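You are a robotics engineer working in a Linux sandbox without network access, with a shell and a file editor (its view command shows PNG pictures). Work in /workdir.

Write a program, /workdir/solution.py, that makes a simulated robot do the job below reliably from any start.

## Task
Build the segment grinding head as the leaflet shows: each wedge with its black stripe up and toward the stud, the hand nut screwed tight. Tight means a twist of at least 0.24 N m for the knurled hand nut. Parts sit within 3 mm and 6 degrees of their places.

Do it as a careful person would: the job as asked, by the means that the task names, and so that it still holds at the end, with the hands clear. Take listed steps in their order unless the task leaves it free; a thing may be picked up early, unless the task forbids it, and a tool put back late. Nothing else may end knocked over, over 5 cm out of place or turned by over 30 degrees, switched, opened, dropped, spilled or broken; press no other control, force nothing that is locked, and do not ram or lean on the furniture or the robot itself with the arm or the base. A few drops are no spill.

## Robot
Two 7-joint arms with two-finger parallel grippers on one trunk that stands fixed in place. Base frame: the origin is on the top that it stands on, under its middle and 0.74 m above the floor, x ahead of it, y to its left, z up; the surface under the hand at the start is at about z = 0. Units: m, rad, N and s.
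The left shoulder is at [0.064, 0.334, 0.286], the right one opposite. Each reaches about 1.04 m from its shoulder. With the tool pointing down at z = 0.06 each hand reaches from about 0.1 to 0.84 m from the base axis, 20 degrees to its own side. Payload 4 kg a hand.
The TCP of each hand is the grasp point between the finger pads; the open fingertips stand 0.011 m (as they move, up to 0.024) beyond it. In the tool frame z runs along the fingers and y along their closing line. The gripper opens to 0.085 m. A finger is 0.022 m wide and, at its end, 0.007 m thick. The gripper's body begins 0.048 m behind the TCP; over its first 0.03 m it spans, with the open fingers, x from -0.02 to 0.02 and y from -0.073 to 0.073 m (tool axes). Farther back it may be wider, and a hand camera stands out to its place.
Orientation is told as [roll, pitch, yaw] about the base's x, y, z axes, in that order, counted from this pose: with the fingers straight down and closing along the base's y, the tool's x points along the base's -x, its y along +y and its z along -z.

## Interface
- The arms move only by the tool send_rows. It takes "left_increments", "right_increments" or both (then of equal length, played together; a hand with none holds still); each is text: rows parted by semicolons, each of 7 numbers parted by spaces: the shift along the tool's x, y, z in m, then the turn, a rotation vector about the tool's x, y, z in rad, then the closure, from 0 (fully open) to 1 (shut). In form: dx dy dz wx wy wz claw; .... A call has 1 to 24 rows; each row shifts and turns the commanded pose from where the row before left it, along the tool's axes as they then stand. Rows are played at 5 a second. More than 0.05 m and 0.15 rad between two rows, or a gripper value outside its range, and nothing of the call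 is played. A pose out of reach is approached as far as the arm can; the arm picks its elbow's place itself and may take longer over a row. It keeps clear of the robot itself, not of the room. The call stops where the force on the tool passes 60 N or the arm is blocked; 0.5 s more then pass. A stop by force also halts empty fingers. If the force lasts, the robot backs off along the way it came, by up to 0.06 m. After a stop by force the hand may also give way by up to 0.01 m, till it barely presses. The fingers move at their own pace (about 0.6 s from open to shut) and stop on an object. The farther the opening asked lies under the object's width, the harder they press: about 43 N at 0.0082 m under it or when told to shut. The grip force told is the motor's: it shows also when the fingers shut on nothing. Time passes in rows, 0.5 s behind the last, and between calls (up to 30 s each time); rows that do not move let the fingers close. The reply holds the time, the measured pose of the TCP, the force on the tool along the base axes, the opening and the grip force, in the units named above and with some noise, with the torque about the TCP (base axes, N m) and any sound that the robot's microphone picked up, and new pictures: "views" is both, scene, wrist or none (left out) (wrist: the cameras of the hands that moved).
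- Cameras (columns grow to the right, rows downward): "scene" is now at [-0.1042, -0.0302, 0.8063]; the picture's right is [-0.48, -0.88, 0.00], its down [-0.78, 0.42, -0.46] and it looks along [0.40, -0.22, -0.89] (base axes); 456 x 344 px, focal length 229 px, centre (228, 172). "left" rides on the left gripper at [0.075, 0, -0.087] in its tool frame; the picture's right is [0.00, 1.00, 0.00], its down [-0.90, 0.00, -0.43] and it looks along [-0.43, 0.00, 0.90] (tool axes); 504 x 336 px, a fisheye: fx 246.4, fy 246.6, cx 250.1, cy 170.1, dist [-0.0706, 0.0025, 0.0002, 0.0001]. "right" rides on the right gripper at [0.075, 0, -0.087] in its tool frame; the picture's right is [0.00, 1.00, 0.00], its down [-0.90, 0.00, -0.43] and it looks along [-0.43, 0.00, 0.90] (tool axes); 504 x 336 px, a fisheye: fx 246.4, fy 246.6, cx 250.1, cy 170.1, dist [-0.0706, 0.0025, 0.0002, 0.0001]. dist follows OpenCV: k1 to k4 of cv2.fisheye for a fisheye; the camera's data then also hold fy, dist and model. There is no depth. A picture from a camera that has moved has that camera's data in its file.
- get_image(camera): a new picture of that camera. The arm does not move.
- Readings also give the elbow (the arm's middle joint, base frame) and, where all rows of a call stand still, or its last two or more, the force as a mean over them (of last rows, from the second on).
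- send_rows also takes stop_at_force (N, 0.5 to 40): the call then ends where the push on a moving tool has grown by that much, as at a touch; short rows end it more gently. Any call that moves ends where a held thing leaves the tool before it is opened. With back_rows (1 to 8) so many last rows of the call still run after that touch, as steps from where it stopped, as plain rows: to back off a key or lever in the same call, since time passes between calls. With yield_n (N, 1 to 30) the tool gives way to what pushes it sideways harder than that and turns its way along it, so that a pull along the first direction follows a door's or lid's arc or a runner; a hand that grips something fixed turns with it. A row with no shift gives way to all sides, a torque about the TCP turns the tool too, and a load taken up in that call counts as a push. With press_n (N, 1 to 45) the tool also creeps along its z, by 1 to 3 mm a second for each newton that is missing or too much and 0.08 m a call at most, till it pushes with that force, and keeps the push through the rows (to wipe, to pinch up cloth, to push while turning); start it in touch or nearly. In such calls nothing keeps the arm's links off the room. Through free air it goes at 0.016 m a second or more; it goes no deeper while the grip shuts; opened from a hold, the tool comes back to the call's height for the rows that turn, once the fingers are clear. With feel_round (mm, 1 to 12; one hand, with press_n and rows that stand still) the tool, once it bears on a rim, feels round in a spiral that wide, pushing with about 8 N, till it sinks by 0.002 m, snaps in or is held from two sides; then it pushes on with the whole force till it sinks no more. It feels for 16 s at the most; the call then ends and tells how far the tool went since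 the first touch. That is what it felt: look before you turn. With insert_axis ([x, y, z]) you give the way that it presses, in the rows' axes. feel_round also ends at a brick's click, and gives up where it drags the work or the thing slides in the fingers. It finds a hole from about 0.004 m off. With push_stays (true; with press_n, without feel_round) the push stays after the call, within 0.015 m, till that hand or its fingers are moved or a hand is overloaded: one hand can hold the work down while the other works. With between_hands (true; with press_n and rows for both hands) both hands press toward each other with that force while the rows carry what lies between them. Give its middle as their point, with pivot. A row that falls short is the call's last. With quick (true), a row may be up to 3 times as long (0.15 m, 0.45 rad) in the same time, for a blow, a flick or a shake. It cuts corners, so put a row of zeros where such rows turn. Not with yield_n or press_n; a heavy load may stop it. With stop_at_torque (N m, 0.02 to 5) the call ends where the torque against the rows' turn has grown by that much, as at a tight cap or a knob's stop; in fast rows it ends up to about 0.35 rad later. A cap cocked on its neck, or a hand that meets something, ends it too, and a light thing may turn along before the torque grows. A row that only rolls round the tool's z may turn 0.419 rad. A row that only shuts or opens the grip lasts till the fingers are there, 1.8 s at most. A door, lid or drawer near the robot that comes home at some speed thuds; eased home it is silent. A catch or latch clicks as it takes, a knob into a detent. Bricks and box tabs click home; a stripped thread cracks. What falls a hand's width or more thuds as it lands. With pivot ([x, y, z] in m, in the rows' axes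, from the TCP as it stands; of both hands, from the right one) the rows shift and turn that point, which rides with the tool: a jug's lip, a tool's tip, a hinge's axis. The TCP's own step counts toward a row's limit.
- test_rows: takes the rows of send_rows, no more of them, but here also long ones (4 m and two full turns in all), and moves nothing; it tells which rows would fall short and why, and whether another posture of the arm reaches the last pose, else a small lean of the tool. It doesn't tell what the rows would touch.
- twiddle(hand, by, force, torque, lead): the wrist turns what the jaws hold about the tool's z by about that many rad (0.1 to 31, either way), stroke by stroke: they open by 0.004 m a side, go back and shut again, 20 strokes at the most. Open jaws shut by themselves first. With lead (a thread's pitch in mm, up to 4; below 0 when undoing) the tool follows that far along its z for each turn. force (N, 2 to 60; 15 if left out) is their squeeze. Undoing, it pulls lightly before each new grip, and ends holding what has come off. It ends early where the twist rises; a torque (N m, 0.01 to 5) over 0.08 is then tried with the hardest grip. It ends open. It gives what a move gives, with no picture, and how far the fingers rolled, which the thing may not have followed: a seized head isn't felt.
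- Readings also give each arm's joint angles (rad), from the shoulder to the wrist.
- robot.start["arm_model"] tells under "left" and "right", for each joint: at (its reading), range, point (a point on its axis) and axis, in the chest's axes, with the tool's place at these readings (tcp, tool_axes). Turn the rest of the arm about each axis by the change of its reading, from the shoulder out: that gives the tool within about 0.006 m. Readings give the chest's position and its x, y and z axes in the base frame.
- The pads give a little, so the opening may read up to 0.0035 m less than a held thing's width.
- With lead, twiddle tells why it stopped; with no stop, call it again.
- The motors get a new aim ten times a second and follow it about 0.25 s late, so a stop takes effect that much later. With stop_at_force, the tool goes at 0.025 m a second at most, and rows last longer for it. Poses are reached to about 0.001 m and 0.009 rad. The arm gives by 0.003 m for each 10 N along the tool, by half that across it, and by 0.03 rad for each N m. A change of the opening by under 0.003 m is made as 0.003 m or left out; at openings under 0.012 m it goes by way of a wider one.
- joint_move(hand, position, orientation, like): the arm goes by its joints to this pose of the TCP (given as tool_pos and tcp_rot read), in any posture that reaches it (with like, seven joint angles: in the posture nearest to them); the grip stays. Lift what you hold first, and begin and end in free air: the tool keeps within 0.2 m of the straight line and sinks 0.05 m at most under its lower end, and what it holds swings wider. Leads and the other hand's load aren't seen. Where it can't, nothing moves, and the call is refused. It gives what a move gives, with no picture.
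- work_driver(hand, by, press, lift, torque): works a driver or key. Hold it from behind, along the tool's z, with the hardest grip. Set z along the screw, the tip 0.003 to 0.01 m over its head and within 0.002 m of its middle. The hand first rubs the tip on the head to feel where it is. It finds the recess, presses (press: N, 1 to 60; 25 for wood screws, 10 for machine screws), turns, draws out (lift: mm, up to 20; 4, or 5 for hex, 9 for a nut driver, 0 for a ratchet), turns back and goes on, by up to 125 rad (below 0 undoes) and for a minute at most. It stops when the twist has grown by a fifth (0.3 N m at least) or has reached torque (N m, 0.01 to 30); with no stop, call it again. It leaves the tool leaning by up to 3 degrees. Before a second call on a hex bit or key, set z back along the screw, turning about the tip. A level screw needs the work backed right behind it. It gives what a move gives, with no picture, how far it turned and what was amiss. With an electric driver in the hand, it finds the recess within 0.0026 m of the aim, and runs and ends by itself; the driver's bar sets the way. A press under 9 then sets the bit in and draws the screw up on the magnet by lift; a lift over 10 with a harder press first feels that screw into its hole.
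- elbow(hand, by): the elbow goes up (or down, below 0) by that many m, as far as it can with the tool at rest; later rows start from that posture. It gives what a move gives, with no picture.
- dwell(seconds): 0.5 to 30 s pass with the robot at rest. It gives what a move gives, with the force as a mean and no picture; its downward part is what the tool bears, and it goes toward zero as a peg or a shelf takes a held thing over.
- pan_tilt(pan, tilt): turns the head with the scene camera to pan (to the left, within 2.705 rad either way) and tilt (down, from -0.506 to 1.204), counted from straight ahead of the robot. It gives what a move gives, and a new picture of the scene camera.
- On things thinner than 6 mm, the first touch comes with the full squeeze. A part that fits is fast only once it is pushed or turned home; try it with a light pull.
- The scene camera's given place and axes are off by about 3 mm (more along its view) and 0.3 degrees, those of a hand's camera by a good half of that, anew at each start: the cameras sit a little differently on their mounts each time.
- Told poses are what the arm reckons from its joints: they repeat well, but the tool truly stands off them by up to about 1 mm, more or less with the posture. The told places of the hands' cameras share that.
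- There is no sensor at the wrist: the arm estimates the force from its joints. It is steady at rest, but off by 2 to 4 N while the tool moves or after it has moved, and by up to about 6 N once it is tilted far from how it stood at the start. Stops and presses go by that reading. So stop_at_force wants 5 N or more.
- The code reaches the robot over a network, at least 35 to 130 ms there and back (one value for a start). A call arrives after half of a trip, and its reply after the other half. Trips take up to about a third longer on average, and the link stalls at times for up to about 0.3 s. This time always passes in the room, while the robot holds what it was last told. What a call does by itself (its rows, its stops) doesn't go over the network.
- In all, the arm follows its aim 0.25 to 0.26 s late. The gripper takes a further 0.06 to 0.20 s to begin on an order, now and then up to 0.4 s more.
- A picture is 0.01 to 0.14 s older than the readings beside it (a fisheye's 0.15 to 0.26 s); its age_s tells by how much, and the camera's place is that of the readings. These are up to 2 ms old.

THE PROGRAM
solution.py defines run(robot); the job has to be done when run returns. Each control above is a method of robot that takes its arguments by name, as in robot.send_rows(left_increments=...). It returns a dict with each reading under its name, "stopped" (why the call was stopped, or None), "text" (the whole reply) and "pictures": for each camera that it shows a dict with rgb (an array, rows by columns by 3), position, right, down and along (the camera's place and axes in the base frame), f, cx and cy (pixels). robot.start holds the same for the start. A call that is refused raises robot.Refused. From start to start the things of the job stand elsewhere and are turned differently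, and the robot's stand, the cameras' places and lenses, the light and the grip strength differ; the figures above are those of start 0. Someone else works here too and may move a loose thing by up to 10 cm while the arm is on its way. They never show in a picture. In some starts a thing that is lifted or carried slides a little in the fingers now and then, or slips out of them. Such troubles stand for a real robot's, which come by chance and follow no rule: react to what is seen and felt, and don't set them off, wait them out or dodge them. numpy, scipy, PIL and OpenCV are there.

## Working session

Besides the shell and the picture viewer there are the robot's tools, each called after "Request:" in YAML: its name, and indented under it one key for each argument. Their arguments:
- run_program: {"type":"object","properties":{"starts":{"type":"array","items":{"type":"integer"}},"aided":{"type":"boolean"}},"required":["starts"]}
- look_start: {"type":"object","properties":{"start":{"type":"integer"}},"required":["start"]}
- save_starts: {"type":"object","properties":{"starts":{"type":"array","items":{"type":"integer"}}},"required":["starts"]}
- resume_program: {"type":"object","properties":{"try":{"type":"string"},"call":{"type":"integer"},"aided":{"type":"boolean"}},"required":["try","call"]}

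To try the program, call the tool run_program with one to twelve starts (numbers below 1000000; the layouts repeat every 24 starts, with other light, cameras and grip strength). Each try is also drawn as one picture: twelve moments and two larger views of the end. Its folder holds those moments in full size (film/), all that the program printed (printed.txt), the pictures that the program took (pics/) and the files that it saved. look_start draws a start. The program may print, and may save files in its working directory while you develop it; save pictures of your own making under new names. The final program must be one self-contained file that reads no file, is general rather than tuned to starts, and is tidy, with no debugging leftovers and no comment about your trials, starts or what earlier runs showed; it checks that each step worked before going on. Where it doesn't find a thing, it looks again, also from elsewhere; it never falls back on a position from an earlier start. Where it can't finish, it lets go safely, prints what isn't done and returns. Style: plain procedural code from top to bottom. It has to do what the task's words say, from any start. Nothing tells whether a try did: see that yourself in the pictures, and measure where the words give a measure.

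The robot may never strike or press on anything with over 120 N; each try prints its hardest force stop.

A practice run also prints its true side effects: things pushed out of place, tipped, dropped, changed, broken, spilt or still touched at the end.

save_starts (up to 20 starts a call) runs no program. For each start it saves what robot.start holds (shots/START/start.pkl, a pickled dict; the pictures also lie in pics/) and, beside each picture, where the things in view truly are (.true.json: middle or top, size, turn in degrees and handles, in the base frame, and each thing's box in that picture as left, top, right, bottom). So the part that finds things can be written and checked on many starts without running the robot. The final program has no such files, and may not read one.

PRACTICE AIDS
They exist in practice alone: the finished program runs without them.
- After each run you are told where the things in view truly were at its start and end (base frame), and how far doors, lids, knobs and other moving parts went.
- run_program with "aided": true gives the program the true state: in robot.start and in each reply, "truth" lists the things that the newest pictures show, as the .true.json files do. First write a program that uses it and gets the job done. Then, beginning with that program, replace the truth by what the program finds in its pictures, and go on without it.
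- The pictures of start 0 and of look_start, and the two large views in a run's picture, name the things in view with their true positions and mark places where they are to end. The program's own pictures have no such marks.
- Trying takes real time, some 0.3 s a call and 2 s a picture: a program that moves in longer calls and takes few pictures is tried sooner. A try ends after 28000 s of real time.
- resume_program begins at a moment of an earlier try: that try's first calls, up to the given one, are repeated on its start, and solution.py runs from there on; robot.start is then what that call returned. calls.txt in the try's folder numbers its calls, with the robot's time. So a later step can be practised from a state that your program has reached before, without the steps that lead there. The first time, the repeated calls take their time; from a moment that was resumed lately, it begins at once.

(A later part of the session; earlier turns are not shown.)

```bash
cd /workdir; ls; wc src/*.py; cat src/a_base.py
```

```text
__pycache__
build.sh
col.py
fithead.py
geo.py
layouts.txt
lib.py
main.py
pics
runs
shots
solution.py
src
start0
t1.py
view
vw.py
  283  1601 11451 src/a_base.py
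  251  1358 10796 src/b_move.py
  236  1562 12104 src/c_see.py
  770  4521 34351 total
"""Builds the segment grinding head: pins, sleeve, wedges, clamp disc, segments, hand nut.

Poses are 4 x 4 matrices in the base frame. The bench frame has its origin under the head's
stud, x toward the leaflet and y to the left. Lengths are in metres, angles in radians.
"""
import cv2
import numpy as np
from scipy import ndimage
from scipy.optimize import least_squares
from scipy.spatial import ConvexHull
from scipy.spatial.transform import Rotation

HANDS = ("left", "right")
OPEN = 0.085
DOWN = np.diag([-1.0, 1.0, -1.0])
UP = np.array([0.0, 0.0, 1.0])
LENS = np.array([0.075, 0.0, -0.087])

HEAD_TOP = 0.055
HEAD_RADIUS = 0.094
SLOT_OUTER, SLOT_MIDDLE, SLOT_INNER = 0.0818, 0.0631, 0.0482
SEGMENT_SLOT, WEDGE_SLOT = 0.0255, 0.0155
HOLE_PITCH, HOLE_RADIUS = 0.032, 0.0052
STUD_TOP, STUD_RADIUS = 0.105, 0.006

LINK = {}     # the robot and its newest readings
ARMS = {}     # per hand: kinematics, commanded pose, asked opening, held part
CAMERAS = {}  # per camera: white balance, mount correction, rays
WORLD = {}    # bench frame, racks, parts, kept pictures


# ---------------------------------------------------------------- geometry

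def turn(axis, angle):
    """Rotation matrices about a coordinate axis (0, 1 or 2)."""
    angle = np.asarray(angle, float)
    i, j = (axis + 1) % 3, (axis + 2) % 3
    R = np.zeros(angle.shape + (3, 3))
    R[..., axis, axis] = 1
    R[..., i, i] = R[..., j, j] = np.cos(angle)
    R[..., j, i] = np.sin(angle)
    R[..., i, j] = -np.sin(angle)
    return R


def spin(vector):
    """Rotation matrices of rotation vectors."""
    vector = np.asarray(vector, float)
    return Rotation.from_rotvec(vector.reshape(-1, 3)).as_matrix().reshape(vector.shape + (3,))


def pose(p=(0, 0, 0), R=np.eye(3)):
    p, R = np.asarray(p, float), np.asarray(R, float)
    T = np.zeros(np.broadcast_shapes(p.shape[:-1], R.shape[:-2]) + (4, 4))
    T[..., :3, :3], T[..., :3, 3], T[..., 3, 3] = R, p, 1
    return T


def inverse(T):
    R = np.swapaxes(T[..., :3, :3], -1, -2)
    return pose(-(R @ T[..., :3, 3:])[..., 0], R)


def carry(T, points):
    return np.asarray(points) @ np.swapaxes(T[..., :3, :3], -1, -2) + T[..., None, :3, 3]


def shifted(T, by):
    return pose(T[..., :3, 3] + by, T[..., :3, :3])


def difference(A, B):
    """Distance and angle between two poses."""
    cosine = ((A[..., :3, :3] * B[..., :3, :3]).sum((-1, -2)) - 1) / 2
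    return norm(A[..., :3, 3] - B[..., :3, 3]), np.arccos(np.clip(cosine, -1, 1))


def norm(v):
    return np.sqrt((np.asarray(v) ** 2).sum(-1))


def wrap(angle):
    return (angle + np.pi) % (2 * np.pi) - np.pi


def lean_of(axis):
    """Rotation vector of the shortest turn from straight up to an axis."""
    side = np.cross(UP, axis)
    return side / max(norm(side), 1e-9) * np.arctan2(norm(side), axis[2])


def grid(*axes):
    return np.stack(np.meshgrid(*axes, indexing="ij"), -1).reshape(-1, len(axes)).astype(float)


def box(T, size):
    return T, np.array(size) / 2, 0.0


def cylinder(T, radius, height):
    return T, np.array([0, 0, height / 2]), radius


def rod(a, b, radius):
    """A cylinder round the line from a to b that also covers both ends."""
    length = norm(b - a)
    return cylinder(pose((a + b) / 2, spin(lean_of((b - a) / length))), radius, length + 1.7 * radius)


def distance(solid, points):
    """Signed distance of points from a box or a cylinder."""
    T, half, radius = solid
    d = np.abs((points - T[:3, 3]) @ T[:3, :3]) - half
    flat = np.hypot(np.maximum(d[..., 0], 0), np.maximum(d[..., 1], 0)) - radius
    flat += np.minimum(np.maximum(d[..., 0], d[..., 1]), 0)
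    return np.hypot(np.maximum(flat, 0), np.maximum(d[..., 2], 0)) + np.minimum(np.maximum(flat, d[..., 2]), 0)


def ray_range(solid, origin, rays):
    """How far each ray runs to a solid; inf where it misses."""
    T, half, radius = solid
    o, d = (origin - T[:3, 3]) @ T[:3, :3], rays @ T[:3, :3] + 1e-9
    a, b = (-half - o) / d, (half - o) / d
    near, far = np.minimum(a, b), np.maximum(a, b)
    if radius:
        square = d[..., 0] ** 2 + d[..., 1] ** 2
        middle = -(d[..., :2] @ o[:2]) / square
        root = middle ** 2 - (o[:2] @ o[:2] - radius ** 2) / square
        chord = np.sign(root) * np.sqrt(np.abs(root))
        near[..., :2], far[..., :2] = (middle - chord)[..., None], (middle + chord)[..., None]
    near, far = near.max(-1), far.min(-1)
    return np.where((near < far) & (near > 0), near, np.inf)


def clearance(centres, radii, solids):
    """Least gap between each set of balls and the solids, counted up to 0.05."""
    gap = np.full(centres.shape[:-1], 0.05)
    radii = np.broadcast_to(radii, gap.shape)
    for solid in solids:
        T, half, radius = solid
        extent = np.abs(T[:3, :3]) @ (half + [radius, radius, 0]) + 0.05 + radii.max()
        near = np.abs(centres[..., 2] - T[2, 3]) < extent[2]
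        near &= np.abs(centres[..., 1] - T[1, 3]) < extent[1]
        near &= np.abs(centres[..., 0] - T[0, 3]) < extent[0]
        gap[near] = np.minimum(gap[near], distance(solid, centres[near]) - radii[near])
    return gap.min(-1)


# ---------------------------------------------------------------- the robot's body

def read_arm(hand, start):
    """Takes the arm's joints back to zero, where its axes are z, y, z, y, z, y, z."""
    model = start["arm_model"][hand]
    points, axes = np.array(model["point"] + [model["tcp"]]), np.array(model["axis"])
    for i, angle in enumerate(model["at"]):
        R = spin(-axes[i] / norm(axes[i]) * angle)
        points[i + 1:] = (points[i + 1:] - points[i]) @ R.T + points[i]
        axes[i + 1:] = axes[i + 1:] @ R.T
    points += start["chest position"]
    ARMS[hand] = {"points": points, "signs": np.sign(axes.sum(1)), "limits": np.array(model["range"]),
                  "shoulder": np.array([*points[0, :2], points[1, 2]]),
                  "aim": tool(hand), "opening": OPEN, "part": None}


def tool(hand):
    R = Rotation.from_euler("xyz", LINK["now"][hand + "_tcp_rot"]).as_matrix() @ DOWN
    return pose(LINK["now"][hand + "_tool_pos"], R)


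def joints(hand):
    return np.array(LINK["now"][hand + "_joint angles"])


def width(hand):
    return LINK["now"][hand + "_gripper_width"]


def other(hand):
    return HANDS[hand == "left"]


def forward(hand, q):
    """The joints' places and the tool's pose."""
    arm = ARMS[hand]
    q = q * arm["signs"]
    R, places = np.eye(3), [np.broadcast_to(arm["points"][0], q.shape[:-1] + (3,))]
    for i, link in enumerate(np.diff(arm["points"], axis=0)):
        R = R @ turn(1 if i % 2 else 2, q[..., i])
        places.append(places[-1] + R @ link)
    return np.stack(places, -2), pose(places[-1], R * [-1, -1, 1])


def zyz(R, flip):
    """Angles about z, y and z that make R; of the two sets, flip (1 or -1) picks one."""
    return (np.arctan2(flip * R[..., 1, 2], flip * R[..., 0, 2]), flip * np.arccos(np.clip(R[..., 2, 2], -1, 1)),
            np.arctan2(flip * R[..., 2, 1], -flip * R[..., 2, 0]))


def toward(direction):
    return turn(2, np.arctan2(direction[..., 1], direction[..., 0])) @ turn(1, np.arccos(direction[..., 2]))


def backward(hand, T, swivel):
    """Joint angles for tool poses, with the elbow swung out by swivel."""
    arm = ARMS[hand]
    upper, lower, last = np.diff(arm["points"][1::2, 2])
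    wrist = T[..., :3, 3] - last * T[..., :3, 2] - arm["shoulder"]
    for _ in range(2):
        reach = norm(wrist)
        bend = np.arccos(np.clip((reach ** 2 - upper ** 2 - lower ** 2) / (2 * upper * lower), -1, 1))
        lift = np.arctan2(lower * np.sin(bend), upper + lower * np.cos(bend))
        A = toward(wrist / reach[..., None]) @ turn(2, swivel) @ turn(1, -lift)
        B = np.swapaxes(A @ turn(1, bend), -1, -2) @ (T[..., :3, :3] * [-1, -1, 1])
        angles = *zyz(A, np.where(A[..., 2, 0] < 0, 1, -1)), bend, *zyz(B, np.where(B[..., 0, 2] > 0, 1, -1))
        q = np.stack(np.broadcast_arrays(*angles), -1) * arm["signs"]
        wrist = wrist + T[..., :3, 3] - forward(hand, q)[1][..., :3, 3]
    return q


def swivel_of(hand, q):
    places = forward(hand, q)[0] - ARMS[hand]["shoulder"]
    elbow = places[3] @ toward(places[5] / norm(places[5]))
    return np.arctan2(-elbow[1], -elbow[0])


def within_limits(hand, q, margin=0.08):
    low, high = ARMS[hand]["limits"].T
    inside = ((q > low + margin * np.array([1, 1, 1, 4, 1, 1, 1])) & (q < high - margin * np.array([1, 1, 1, 0.5, 1, 1, 2])))
    return inside.all(-1)


def tip_length(opening):
    """How far the fingertips stand beyond the TCP; they swing on an arc."""
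    return np.sqrt(0.0571 ** 2 - (opening / 2 - 0.005) ** 2) - 0.0326


def hand_balls(opening):
    """The gripper, its camera and the wrist as balls (x, y, z, radius) in the tool frame."""
    side, tip, shut = opening / 2, tip_length(opening), OPEN - opening
    knuckle = np.array([0.063 - 0.1 * shut, -0.086 + 0.33 * shut])
    heel = np.array([side + 0.024, tip - 0.055])
    finger = [grid([-0.0075, 0, 0.0075], [side + 0.0037], tip - np.arange(0.004, 0.04, 0.0077), [0.004]),
              grid([-0.011, 0.011], [side, side + 0.0075], [tip], [0]),
              grid([-0.008, 0.008], [side + 0.009], [tip - 0.045], [0.009]),
              grid([-0.009, 0.009], [side / 2 + 0.011], [tip / 2 - 0.063], [0.012])]
    finger += [grid([-0.008, 0.008], *(heel + t * (knuckle - heel))[:, None], [0.011]) for t in (0, 0.5, 1)]
    finger += [[[0, 0.016, -0.067, 0.02], [0, 0.028, -0.09, 0.022], [-0.042, 0.008, -0.093, 0.017],
                [-0.042, 0.008, -0.11, 0.017], [0.083, 0.009, -0.098, 0.021], [0.06, 0.022, -0.152, 0.027]]]
    finger = np.vstack(finger)
    body = grid([0], [0], [-0.13, -0.165, -0.2, -0.24, -0.28], [0.047])
    return np.vstack([finger, finger * [1, -1, 1, 1], [[0.055, 0, -0.112, 0.014]], body])


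def arm_solids(hand):
    """The arm as it stands, from the shoulder to the fingertips."""
    places, T = forward(hand, joints(hand))
    return [rod(places[1], places[3], 0.06), rod(places[3], places[5], 0.055), rod(places[5], places[7], 0.045),
            box(T @ pose([0.022, 0, -0.075]), [0.16, 0.15, 0.2])]


def trunk_solids():
    """The parts of the robot that never move: the arms' pedestals and the camera post."""
    solids = [cylinder(pose([0, 0, 0.03]), 0.05, 0.06), box(pose([-0.04, 0, 0.065]), [0.18, 0.066, 0.035]),
              box(pose([-0.065, 0, 0.45], turn(1, -0.15)), [0.06, 0.04, 0.78])]
    for hand in HANDS:
        shoulder = ARMS[hand]["shoulder"]
        solids += [cylinder(pose(shoulder * [1, 1, 0.5]), 0.05, shoulder[2]), cylinder(pose(shoulder), 0.066, 0.11)]
    return solids


def arm_gap(hand, q, solids):
    """Least gap of the arm's links from the solids, and of its hand from its upper arm."""
    places, T = forward(hand, q)
    share = np.linspace(0, 1, 5)[:, None]
    shoulder, elbow, wrist = (places[..., i:i + 1, :] for i in (1, 3, 5))
    links = np.concatenate([(shoulder + share * (elbow - shoulder))[..., 2:, :],
                            (elbow + share * (wrist - elbow))[..., 1:, :]], -2)
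    gap = clearance(links, np.array([0.05, 0.055, 0.07, 0.06, 0.05, 0.05, 0.06]), solids)
    balls = hand_balls(OPEN)
    balls = balls[balls[:, 3] > 0.02]
    centres, upper = carry(T, balls[:, :3]) - shoulder, elbow - shoulder
    along = np.clip((centres * upper).sum(-1) / (upper ** 2).sum(-1), 0, 1)
    return np.minimum(gap, (norm(centres - along[..., None] * upper) - balls[:, 3] - 0.055).min(-1))
```

```bash
cd /workdir; cat src/b_move.py; cat src/c_see.py
```

```text
# ---------------------------------------------------------------- what stands in the room

def bench_solids():
    """The wall, the leaflets, the head, the racks and the neighbouring job's things."""
    bench = WORLD["bench"]
    solids = [box(bench @ pose([0.89, 0, 0.5]), [1, 4, 3]),
              box(bench @ pose([0, 1.0, 0.03]), [0.5, 1.0, 0.06]),
              box(bench @ pose([0, 1.04, 0.06]), [0.5, 0.92, 0.12]),
              box(bench @ pose([0, 0, 0.005]), [0.17, 0.17, 0.012]),
              cylinder(bench @ pose([0, 0, HEAD_TOP / 2]), HEAD_RADIUS, HEAD_TOP),
              cylinder(bench @ pose([0, 0, STUD_TOP / 2]), STUD_RADIUS, STUD_TOP)]
    for x, y, wide in ((0.182, 0, 0.43), (0.1, 0.85, 0.54)):
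        solids.append(box(bench @ pose([x, y, 0], turn(1, 0.57)) @ pose([0.1, 0, 0.155]), [0.2, wide, 0.31]))
    return solids + [box(rack["pose"], rack["size"]) for rack in WORLD["racks"]]


def part_solids(leave_out=()):
    lying = [part for part in WORLD["parts"] if part["pose"] is not None and not any(part is p for p in leave_out)]
    return [solid for part in lying for solid in solids_of(part["kind"], part["pose"])]


def obstacles(hand, leave_out=()):
    table = box(pose([0, 0, -0.5]), [4, 4, 1])
    return [table] + trunk_solids() + bench_solids() + part_solids(leave_out) + arm_solids(other(hand))


def load_balls(hand):
    """The hand and what it holds, as balls in the tool frame."""
    arm = ARMS[hand]
    balls = hand_balls(OPEN if arm["part"] is None else width(hand))
    if arm["part"] is None:
        return np.vstack([balls, hand_balls(arm["opening"])])
    corners = carry(arm["grip"], skin_of(arm["part"]["kind"]))
    return np.vstack([balls, np.c_[corners, np.full(len(corners), 0.003)]])


def hand_gap(T, balls, solids):
    return clearance(carry(T, balls[:, :3]), balls[:, 3], solids)


# ---------------------------------------------------------------- moving

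def note(reply, hand):
    """Keeps a reply's readings. Tells whether the hand got where it was sent."""
    LINK["now"] = reply
    off, turned = difference(ARMS[hand]["aim"], tool(hand))
    arrived = reply["stopped"] is None and off < 0.003 and turned < 0.02
    if reply["stopped"] is not None or "as far as the arm can" in reply["text"]:
        ARMS[hand]["aim"] = tool(hand)
    return arrived


def rows_for(hand, poses):
    steps = inverse(np.concatenate([ARMS[hand]["aim"][None], poses[:-1]])) @ poses
    rows = np.c_[steps[:, :3, 3], Rotation.from_matrix(steps[:, :3, :3]).as_rotvec(),
                 np.full(len(poses), np.clip(1 - ARMS[hand]["opening"] / OPEN, 0, 1))]
    return {hand + "_increments": "; ".join(" ".join(f"{v:.6f}" for v in row) for row in rows)}


def line(A, B, step=0.04):
    """Poses on the straight way from A to B, without A."""
    off, turned = difference(A, B)
    count = int(max(off / step, turned / 0.13)) + 1
    share = np.arange(1, count + 1)[:, None] / count
    vector = Rotation.from_matrix(A[:3, :3].T @ B[:3, :3]).as_rotvec()
    return pose(A[:3, 3] + share * (B[:3, 3] - A[:3, 3]), A[:3, :3] @ spin(share * vector))


def in_reach(hand, poses):
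    """Asks the robot whether it can follow these poses from where it stands."""
    some = poses[np.unique(np.linspace(0, len(poses) - 1, 24).round().astype(int))]
    try:
        return LINK["robot"].test_rows(**rows_for(hand, some))["text"].startswith("every row is in reach")
    except LINK["robot"].Refused:
        return False


def follow(hand, poses, **options):
    for first in range(0, len(poses), 24):
        rows = rows_for(hand, poses[first:first + 24])
        ARMS[hand]["aim"] = poses[first:first + 24][-1]
        reply = LINK["robot"].send_rows(**rows, **options)
        arrived = note(reply, hand)
        if reply["stopped"] is not None or "as far as the arm can" in reply["text"]:
            return False
    return arrived


def move(hand, T, step=0.04, **options):
    return follow(hand, line(ARMS[hand]["aim"], T, step), **options)


def rest(hand, rows=1):
    follow(hand, np.array([ARMS[hand]["aim"]] * rows))


def set_opening(hand, opening):
    ARMS[hand]["opening"] = opening
    rest(hand)


def swing_joints(hand, T, q):
    angles = Rotation.from_matrix(T[:3, :3] @ DOWN).as_euler("xyz")
    try:
        reply = LINK["robot"].joint_move(hand=hand, position=T[:3, 3].tolist(), orientation=angles.tolist(), like=q.tolist())
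    except LINK["robot"].Refused:
        return False
    ARMS[hand]["aim"] = T
    return note(reply, hand)


def polar(hand, T):
    """A tool pose seen from the arm's pedestal: bearing, radius, height, lean (2) and roll."""
    x, y = T[:2, 3] - ARMS[hand]["shoulder"][:2]
    R = turn(2, -np.arctan2(y, x)) @ T[:3, :3] @ DOWN
    lean = lean_of(R[:, 2])
    rolled = spin(-lean) @ R
    return np.array([np.arctan2(y, x), np.hypot(x, y), T[2, 3], *lean[:2], np.arctan2(rolled[1, 0], rolled[0, 0])])


def from_polar(hand, values):
    bearing, radius, height, lean_x, lean_y, roll = np.moveaxis(values, -1, 0)
    foot = ARMS[hand]["shoulder"]
    p = np.stack([foot[0] + radius * np.cos(bearing), foot[1] + radius * np.sin(bearing), height], -1)
    return pose(p, turn(2, bearing) @ spin(np.stack([lean_x, lean_y, 0 * roll], -1)) @ turn(2, roll) @ DOWN)


def winding(hand, q):
    """How far the wrist is wound up, counted like the roll of polar."""
    q = q * ARMS[hand]["signs"]
    return -(q[..., 4] + q[..., 6])


def path_is_free(gaps):
    """A way may begin and end near things, but has to keep well off them in between."""
    share = np.linspace(0, 1, gaps.shape[-1])
    ends = np.minimum(gaps[..., :1] + 0.1 * share, gaps[..., -1:] + 0.1 * (1 - share)) - 0.002
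    return (gaps >= np.minimum(ends, 0.025)).all(-1)


def arcs(hand, T, q):
    """Free ways to a pose that curve round the arm's pedestal, the shortest first."""
    now = joints(hand)
    a, b = polar(hand, ARMS[hand]["aim"]), polar(hand, T)
    wound = winding(hand, q) - winding(hand, now)
    b[5] = a[5] + wound + wrap(b[5] - a[5] - wound)
    share = np.linspace(0, 1, 41)[:, None]
    swivel = swivel_of(hand, now) + share[:, 0] * (swivel_of(hand, q) - swivel_of(hand, now))
    balls, solids = load_balls(hand), obstacles(hand)
    bulges = grid([0, 0.07, -0.07, 0.15, -0.15], [0, 0.04, 0.09, 0.16, 0.25])
    for out, up in bulges[np.argsort(norm(bulges * [1.5, 1]))]:
        values = a + share * (b - a) + np.sin(np.pi * share) ** 0.7 * [0, out, up, 0, 0, 0]
        poses = from_polar(hand, values)
        angles = backward(hand, poses, swivel)
        bend = angles[3:-3, 3]
        if bend.max() > 2.52 or bend.min() < 0.2 or values[:, 1].min() < 0.05:
            continue
        if path_is_free(hand_gap(poses, balls, solids)) and path_is_free(arm_gap(hand, angles, solids)):
            off, turned = difference(poses[:-1], poses[1:])
            rows = np.r_[0, np.cumsum(np.maximum(off / 0.045, turned / 0.135) + 1e-6)]
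            at = np.linspace(0, rows[-1], int(rows[-1]) + 2)[1:]
            yield from_polar(hand, np.stack([np.interp(at, rows, column) for column in values.T], -1))


def joint_way(hand, T, q):
    """Goes to a posture by the joints, straight or by way of one other posture."""
    now, balls, solids = joints(hand), load_balls(hand), obstacles(hand)
    share = np.linspace(0, 1, 16)[:, None]
    detours = np.random.default_rng(0).normal(size=(150, 7)) * np.linspace(0, 1, 150)[:, None] * [0.7, 0.5, 0.5, 0.7, 0.4, 0.6, 0]
    for detour in detours:
        via = (now + q) / 2 + detour
        angles = np.vstack([now + share * (via - now), via + share[1:] * (q - via)])
        if not within_limits(hand, via, 0):
            continue
        if path_is_free(hand_gap(forward(hand, angles)[1], balls, solids)) and path_is_free(arm_gap(hand, angles, solids)):
            if np.abs(q - now).max() < 1 and not detour.any() or swing_joints(hand, forward(hand, via)[1], via):
                return swing_joints(hand, T, q)
    return False


def travel(hand, T, q):
    """Takes the hand through free air to the pose T, in about the posture q."""
    for tried, poses in enumerate(arcs(hand, T, q)):
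        if in_reach(hand, poses):
            follow(hand, poses)
            break
        if tried == 2:
            break
    now = joints(hand)
    off, turned = difference(tool(hand), T)
    if off < 0.004 and turned < 0.03:
        if abs(swivel_of(hand, now) - swivel_of(hand, q)) < 0.35 and np.abs(now - q)[4:].max() < 0.9:
            return True
    return joint_way(hand, T, q)


SWIVELS = np.array([0, 0.3, -0.3, 0.6, -0.6, 0.95, -0.95])


def posture_for(hand, T, solids):
    """For tool poses in runs (runs x steps): the posture at each run's first pose, and its cost."""
    q = backward(hand, T[:, None], SWIVELS[:, None])
    fine = within_limits(hand, q).all(-1) & (np.abs(q[..., 5]).min(-1) > 0.15)
    fine &= np.abs(q[..., 4:] - q[..., :1, 4:]).max((-1, -2)) < 1.2
    if fine.any():
        fine[fine] = arm_gap(hand, q[fine], solids).min(-1) > 0.008
    strain = np.clip(0.45 - np.abs(q[..., 5]), 0, 1) * 3 + np.clip(q[..., 3] - 2.4, 0, 1) * 6 + np.clip(0.7 - q[..., 3], 0, 1) * 2
    cost = np.where(fine, np.abs(SWIVELS) + strain.max(-1), np.inf)
    best = cost.argmin(1)
    return q[np.arange(len(T)), best, 0], cost.min(1)


def effort(hand, T, q):
    """About how many seconds it takes to get to these poses and postures."""
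    off = norm(T[..., :3, 3] - tool(hand)[:3, 3])
    return 4 * off + 1.4 * np.abs(q - joints(hand))[..., 4:].max(-1)


def go_to_best(hand, poses, costs, gap=0.02, limit=np.inf):
    """Goes to the cheapest of these poses that is free and in reach."""
    balls, solids = load_balls(hand), obstacles(hand)
    order = np.argsort(costs)
    order = order[costs[order] < limit]
    for first in range(0, len(order), 250):
        some = order[first:first + 250]
        some = some[hand_gap(poses[some], balls, solids) > gap]
        if len(some):
            q, strain = posture_for(hand, poses[some, None], solids)
            total = costs[some] + strain + 0.1 * effort(hand, poses[some], q)
            for i in np.argsort(total)[:3]:
                if np.isfinite(total[i]) and travel(hand, poses[some[i]], q[i]):
                    return True
    return False


def park(hand):
    """Takes an arm up and aside, out of the other's way."""
    side = np.sign(ARMS[hand]["shoulder"][1])
    now = polar(hand, tool(hand))
    if side * now[0] > 1.45 and now[2] > 0.28 and now[1] < 0.42:
        return
    values = grid(side * np.array([1.6, 1.9, 2.2, 1.3]), [0.33], [0.36], [0], [0], np.arange(-3, 3.2, 0.5))
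    go_to_best(hand, from_polar(hand, values), np.abs(side * values[:, 0] - 1.7), gap=0.04)


def take_turn(hand):
    if LINK.get("busy") != hand:
        park(other(hand))
        LINK["busy"] = hand


# ---------------------------------------------------------------- pictures

def grey_of(rgb):
    """The colour that grey things have in a picture."""
    pixels = rgb[::3, ::3].reshape(-1, 3).astype(float)
    pixels = pixels[(pixels.sum(1) > 180) & (pixels.max(1) < 245)]
    shares = pixels / pixels.mean(1, keepdims=True)
    grey = np.median(shares, 0)
    for _ in range(3):
        off = np.abs(shares - grey).sum(1)
        grey = np.median(shares[off <= np.quantile(off, 0.5)], 0)
    return grey


def pixel_rays(raw):
    rows, columns = np.indices(raw["rgb"].shape[:2])
    x, y = (columns - raw["cx"]) / raw["f"], (rows - raw["cy"]) / raw.get("fy", raw["f"])
    radius = np.hypot(x, y) + 1e-9
    angle = np.arctan(radius)
    if raw.get("model") == "fisheye":
        for _ in range(12):
            angle = radius / np.polyval([*raw["dist"][::-1], 1], angle ** 2)
    return np.stack([x / radius * np.sin(angle), y / radius * np.sin(angle), np.cos(angle)], -1)


def develop(camera, raw):
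    """A picture with its colours balanced and sorted, and with where the robot stood."""
    if camera not in CAMERAS:
        CAMERAS[camera] = {"greys": [], "mount": np.eye(4), "rays": pixel_rays(raw), "calibrated": False}
    lens = CAMERAS[camera]
    if len(lens["greys"]) < 5:
        lens["greys"].append(grey_of(raw["rgb"]))
    rgb = (raw["rgb"] / np.median(lens["greys"], 0)).astype(np.float32)
    soft = cv2.GaussianBlur(rgb, (0, 0), 0.7)
    log = np.log(soft + 4)
    red, yellow, lit = log[..., 0] - log[..., 1], log[..., 1] - log[..., 2], soft.max(-1) > 22
    colours = {"pink": (red > 0.15) & (yellow < 0.5 * red) & (yellow > -0.5 * red),
               "wood": (red > 0.11) & (yellow > 0.7 * red) & (yellow < 2.3 * red),
               "brass": (yellow > 0.22) & (yellow > 2.4 * red) & (red > -0.12),
               "blue": (red < -0.18) & (yellow < -0.1)}
    axes = np.stack([raw["right"], raw["down"], raw["along"]], 1)
    view = {"camera": camera, "told": pose(raw["position"], Rotation.from_matrix(axes).as_matrix()), "rgb": soft,
            "colours": {name: mask & lit for name, mask in colours.items()},
            "focal": np.array([raw["f"], raw.get("fy", raw["f"])]), "centre": np.array([raw["cx"], raw["cy"]]),
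            "dist": raw["dist"] if raw.get("model") == "fisheye" else None,
            "arms": [s for hand in HANDS for s in arm_solids(hand)[:2 if hand == camera else 4]],
            "clear": np.ones(soft.shape[:2], bool)}
    if camera in HANDS:
        view["tool"] = tool(camera)
        view["clear"] = (lens["rays"][..., 2] > 0.56) & ~finger_mask(view, width(camera))
    return view


def camera_pose(view):
    return view["told"] @ CAMERAS[view["camera"]]["mount"]


def project(view, points, camera=None):
    camera = camera_pose(view) if camera is None else camera
    local = (points - camera[:3, 3]) @ camera[:3, :3]
    radius = np.hypot(local[..., 0], local[..., 1]) + 1e-12
    angle = np.arctan2(radius, local[..., 2])
    if view["dist"] is None:
        out = np.tan(np.minimum(angle, 1.5))
    else:
        out = angle * np.polyval([*view["dist"][::-1], 1], np.minimum(angle, 1.5) ** 2)
    return view["centre"] + view["focal"] * local[..., :2] * (out / radius)[..., None]


def sample(image, pixels, smooth=cv2.INTER_LINEAR):
    """An image's values at any array of pixel positions; zero outside it."""
    flat = pixels.reshape(-1, 2).astype(np.float32)
    padded = np.resize(flat, (-(-len(flat) // 1000), 1000, 2))
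    values = cv2.remap(image.astype(np.float32, copy=False), padded, None, smooth)
    return values.reshape((-1,) + image.shape[2:])[:len(flat)].reshape(pixels.shape[:-1] + image.shape[2:])


def paint(mask, pixels, value=1):
    hull = cv2.convexHull(np.clip(pixels * 16, -1e5, 1e5).round().astype(np.int32))
    cv2.fillConvexPoly(mask, hull, value, cv2.LINE_8, 4)


def finger_mask(view, opening):
    """The pixels that a hand's own gripper covers."""
    mask = np.zeros(view["rgb"].shape[:2], np.uint8)
    side, tip = opening / 2, tip_length(opening)
    finger = [grid([-0.012, 0.012], [side - 0.0005, side + 0.009], [tip + 0.001, tip - 0.02, tip - 0.04]),
              np.vstack([grid([-0.015, 0.015], [side, side + 0.014], [tip - 0.005]) * [0.5, 1, 1],
                         grid([-0.015, 0.015], [side - 0.001, side + 0.016], [tip - 0.038])]),
              np.vstack([grid([-0.021, 0.021], [side - 0.001, side + 0.018], [tip - 0.04]),
                         grid([-0.021, 0.021], [side + 0.036], [tip - 0.047]),
                         grid([-0.021, 0.021], [0.005, 0.04, 0.075], [-0.085])]),
              grid([-0.021, 0.021], [0, 0.015, 0.03], [-0.046, -0.09])]
    for corners in finger:
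        for mirror in ([1, 1, 1], [1, -1, 1]):
            paint(mask, project(view, carry(view["tool"], corners * mirror)))
    return cv2.dilate(mask, np.ones((5, 5), np.uint8)) > 0


def unhidden(view, points, solids, slack=0.004):
    """Which points lie in the picture with none of the solids in front of them."""
    origin = camera_pose(view)[:3, 3]
    ranges = norm(points - origin)
    seen = sample(view["clear"], project(view, points)) > 0.99
    rays = (points - origin) / ranges[..., None]
    for solid in solids:
        centre, size = solid[0][:3, 3] - origin, norm(solid[1] + [solid[2], solid[2], 0])
        near = seen & (rays @ centre > np.sqrt(max(centre @ centre - size ** 2, 0))) if norm(centre) > size else seen.copy()
        seen[near] = ray_range(solid, origin, rays[near]) > ranges[near] - slack
    return seen


def snap(camera):
    """A new picture, taken with the arm at rest."""
    if camera in HANDS:
        rest(camera)
    return develop(camera, LINK["robot"].get_image(camera=camera)["pictures"][camera])


def view_poses(target, ranges):
    """Tool poses that show a point in the free part of the hand's picture, and their lines of sight."""
    leans = np.vstack([[0, 0, 0]] + [lean * turn(2, np.arange(8) * np.pi / 4)[:, 0] for lean in (0.22, 0.45, 0.75)])
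    R = (spin(leans)[:, None] @ turn(2, np.arange(18) * np.pi / 9) @ DOWN).reshape(-1, 3, 3)
    sight = R @ [-np.sin(0.22), 0, np.cos(0.22)]
    poses = np.concatenate([pose(target - far * sight - R @ LENS, R) for far in ranges])
    return poses, np.tile(sight, (len(ranges), 1))


def look_at(hand, target, ranges, sight=-UP, gap=0.03, leave_out=(), limit=np.inf):
    """Takes a picture of a point, along about that line of sight. None if the hand can't."""
    take_turn(hand)
    poses, sights = view_poses(target, ranges)
    costs = 3 * np.arccos(np.clip(sights @ sight, -1, 1)) + np.repeat(0.3 * np.arange(len(ranges)), len(poses) // len(ranges))
    way = target - sights[:, None] * np.linspace(0.035, min(ranges), 14)[:, None]
    costs += 2.0 * (clearance(way, 0.0, obstacles(hand, leave_out)) < 0.008)
    return snap(hand) if go_to_best(hand, poses, costs, gap, limit) else None


def hands_for(point):
    """Both hands, the one that gets to a point more easily first."""
    def awkward(hand):
        return abs(norm(point[:2] - ARMS[hand]["shoulder"][:2]) - 0.36) - 0.1 * (hand == LINK.get("busy"))
    return sorted(HANDS, key=awkward)


def edge_offsets(view, pixels, normals, reach, least=3.0):
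    """Along each normal: how far off the nearest strong change of colour lies, and whether there is one."""
    steps = np.arange(-reach - 0.75, reach + 0.8, 0.25)
    profile = sample(view["rgb"], pixels[:, None] + steps[:, None] * normals[:, None], cv2.INTER_CUBIC)
    slope = norm(profile[:, 4:] - profile[:, :-4]) / np.sqrt(3)
    steps = steps[2:-2]
    before, peak, after = slope[:, :-2], slope[:, 1:-1], slope[:, 2:]
    merit = np.where((peak >= before) & (peak > after) & (peak > least), np.sqrt(peak), 0)
    merit *= np.exp(-0.5 * (steps[1:-1] / reach) ** 2)
    i, k = np.arange(len(pixels)), merit.argmax(1)
    bend = np.minimum(before[i, k] - 2 * peak[i, k] + after[i, k], -1e-6)
    return steps[k + 1] + np.clip(0.125 * (before[i, k] - after[i, k]) / bend, -0.25, 0.25), merit[i, k] > 0


def picture_normals(view, points, tangents):
    pixels = project(view, points)
    along = project(view, points + 1e-4 * tangents) - pixels
    along /= norm(along)[:, None] + 1e-12
    return pixels, np.c_[along[:, 1], -along[:, 0]]


# ---------------------------------------------------------------- finding the head

def circle(radius, count, centre=(0, 0, 0)):
    """Points on a level circle, with their tangents."""
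    axes = turn(2, (np.arange(count) + 0.5) * 2 * np.pi / count)
    return centre + radius * axes[:, :, 0], axes[:, :, 1]


def head_edges():
    """Points on the rims of the head, its pockets and its holes, with their tangents."""
    outline = np.array([[SLOT_INNER, -WEDGE_SLOT], [SLOT_MIDDLE, -WEDGE_SLOT], [SLOT_MIDDLE, -SEGMENT_SLOT],
                        [SLOT_OUTER, -SEGMENT_SLOT]])
    outline = np.c_[np.vstack([outline, outline[::-1] * [1, -1]]), np.full(8, HEAD_TOP)]
    edges = [circle(HEAD_RADIUS, 36, [0, 0, HEAD_TOP])]
    edges += [circle(HOLE_RADIUS, 10, [0, y, HEAD_TOP]) for y in (-HOLE_PITCH, HOLE_PITCH)]
    for a, b in zip(outline, np.roll(outline, -1, 0)):
        count = int(norm(b - a) / 0.006) + 1
        points = a + (b - a) * (np.arange(count)[:, None] + 0.8) / (count + 0.6)
        for R in turn(2, np.pi / 2 + np.arange(6) * np.pi / 3):
            edges.append((points @ R.T, np.tile(R @ (b - a) / norm(b - a), (count, 1))))
    return [np.vstack(column) for column in zip(*edges)]


def top_map(view, image, frame, half, cell, height):
    """An image as it lies on a level plane; rows run along the frame's x, columns along its y."""
    x, y = (np.arange(-round(h / cell), round(h / cell) + 1) * cell for h in half)
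    points = carry(frame, grid(x, y, [height]))
    return sample(image, project(view, points).reshape(len(x), len(y), 2))


def guess_benches(views):
    """Bench frames that would put the two wooden racks where the pictures show wood."""
    middle, cell, half = pose([0.3, 0, 0]), 0.01, (0.7, 1.2)
    wood = np.max([top_map(v, v["colours"]["wood"] & v["clear"], middle, half, cell, 0.015) for v in views], 0)
    wood = cv2.GaussianBlur(wood, (0, 0), 2)
    guesses = []
    for yaw in np.radians(np.arange(-80, 81, 4)):
        local = grid(*[np.arange(-35, 36) * cell] * 2, [0]) @ turn(2, yaw)
        racks = (np.abs(local[:, 0]) < 0.125) & (np.abs(np.abs(local[:, 1]) - 0.205) < 0.045)
        score = cv2.filter2D(wood, -1, (racks / racks.sum()).reshape(71, 71), borderType=cv2.BORDER_CONSTANT)
        for i, j in np.argwhere((score == ndimage.maximum_filter(score, 21)) & (score > 0.08)):
            guesses.append((score[i, j], middle @ pose([i * cell - half[0], j * cell - half[1], 0], turn(2, yaw))))
    kept = []
    for _, bench in sorted(guesses, key=lambda guess: -guess[0]):
        if all(difference(bench, known)[0] > 0.12 for known in kept):
            kept.append(bench)
    return kept


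def match_head(view, bench):
    """The frame near bench at which the head's rims best meet the picture's edges, and how well (0 to 1)."""
    cell, half = 0.001, 0.2
    grey = top_map(view, np.log(view["rgb"].mean(-1) + 20), bench, (half, half), cell, HEAD_TOP)
    slope = cv2.Sobel(grey, cv2.CV_32F, 0, 1) + 1j * cv2.Sobel(grey, cv2.CV_32F, 1, 0)
    field = slope ** 2 / (np.abs(slope) ** 2 + 0.1 ** 2)
    points, tangents = head_edges()
    best = (-1, bench)
    for yaw in np.radians(np.arange(-29, 30, 2)):
        R = turn(2, yaw)
        cells, along = np.round(points @ R.T / cell).astype(int) + 100, tangents @ R.T
        stamp = np.zeros((201, 201), complex)
        stamp[cells[:, 0], cells[:, 1]] = -(along[:, 0] + 1j * along[:, 1]) ** 2 / len(points)
        score = sum(cv2.matchTemplate(part(field).astype(np.float32), part(stamp).astype(np.float32), cv2.TM_CCORR)
                    for part in (np.real, np.imag))
        i, j = np.unravel_index(score.argmax(), score.shape)
        if score[i, j] > best[0]:
            best = (score[i, j], bench @ pose([(i + 100) * cell - half, (j + 100) * cell - half, 0], R))
    return best[1], best[0]
```

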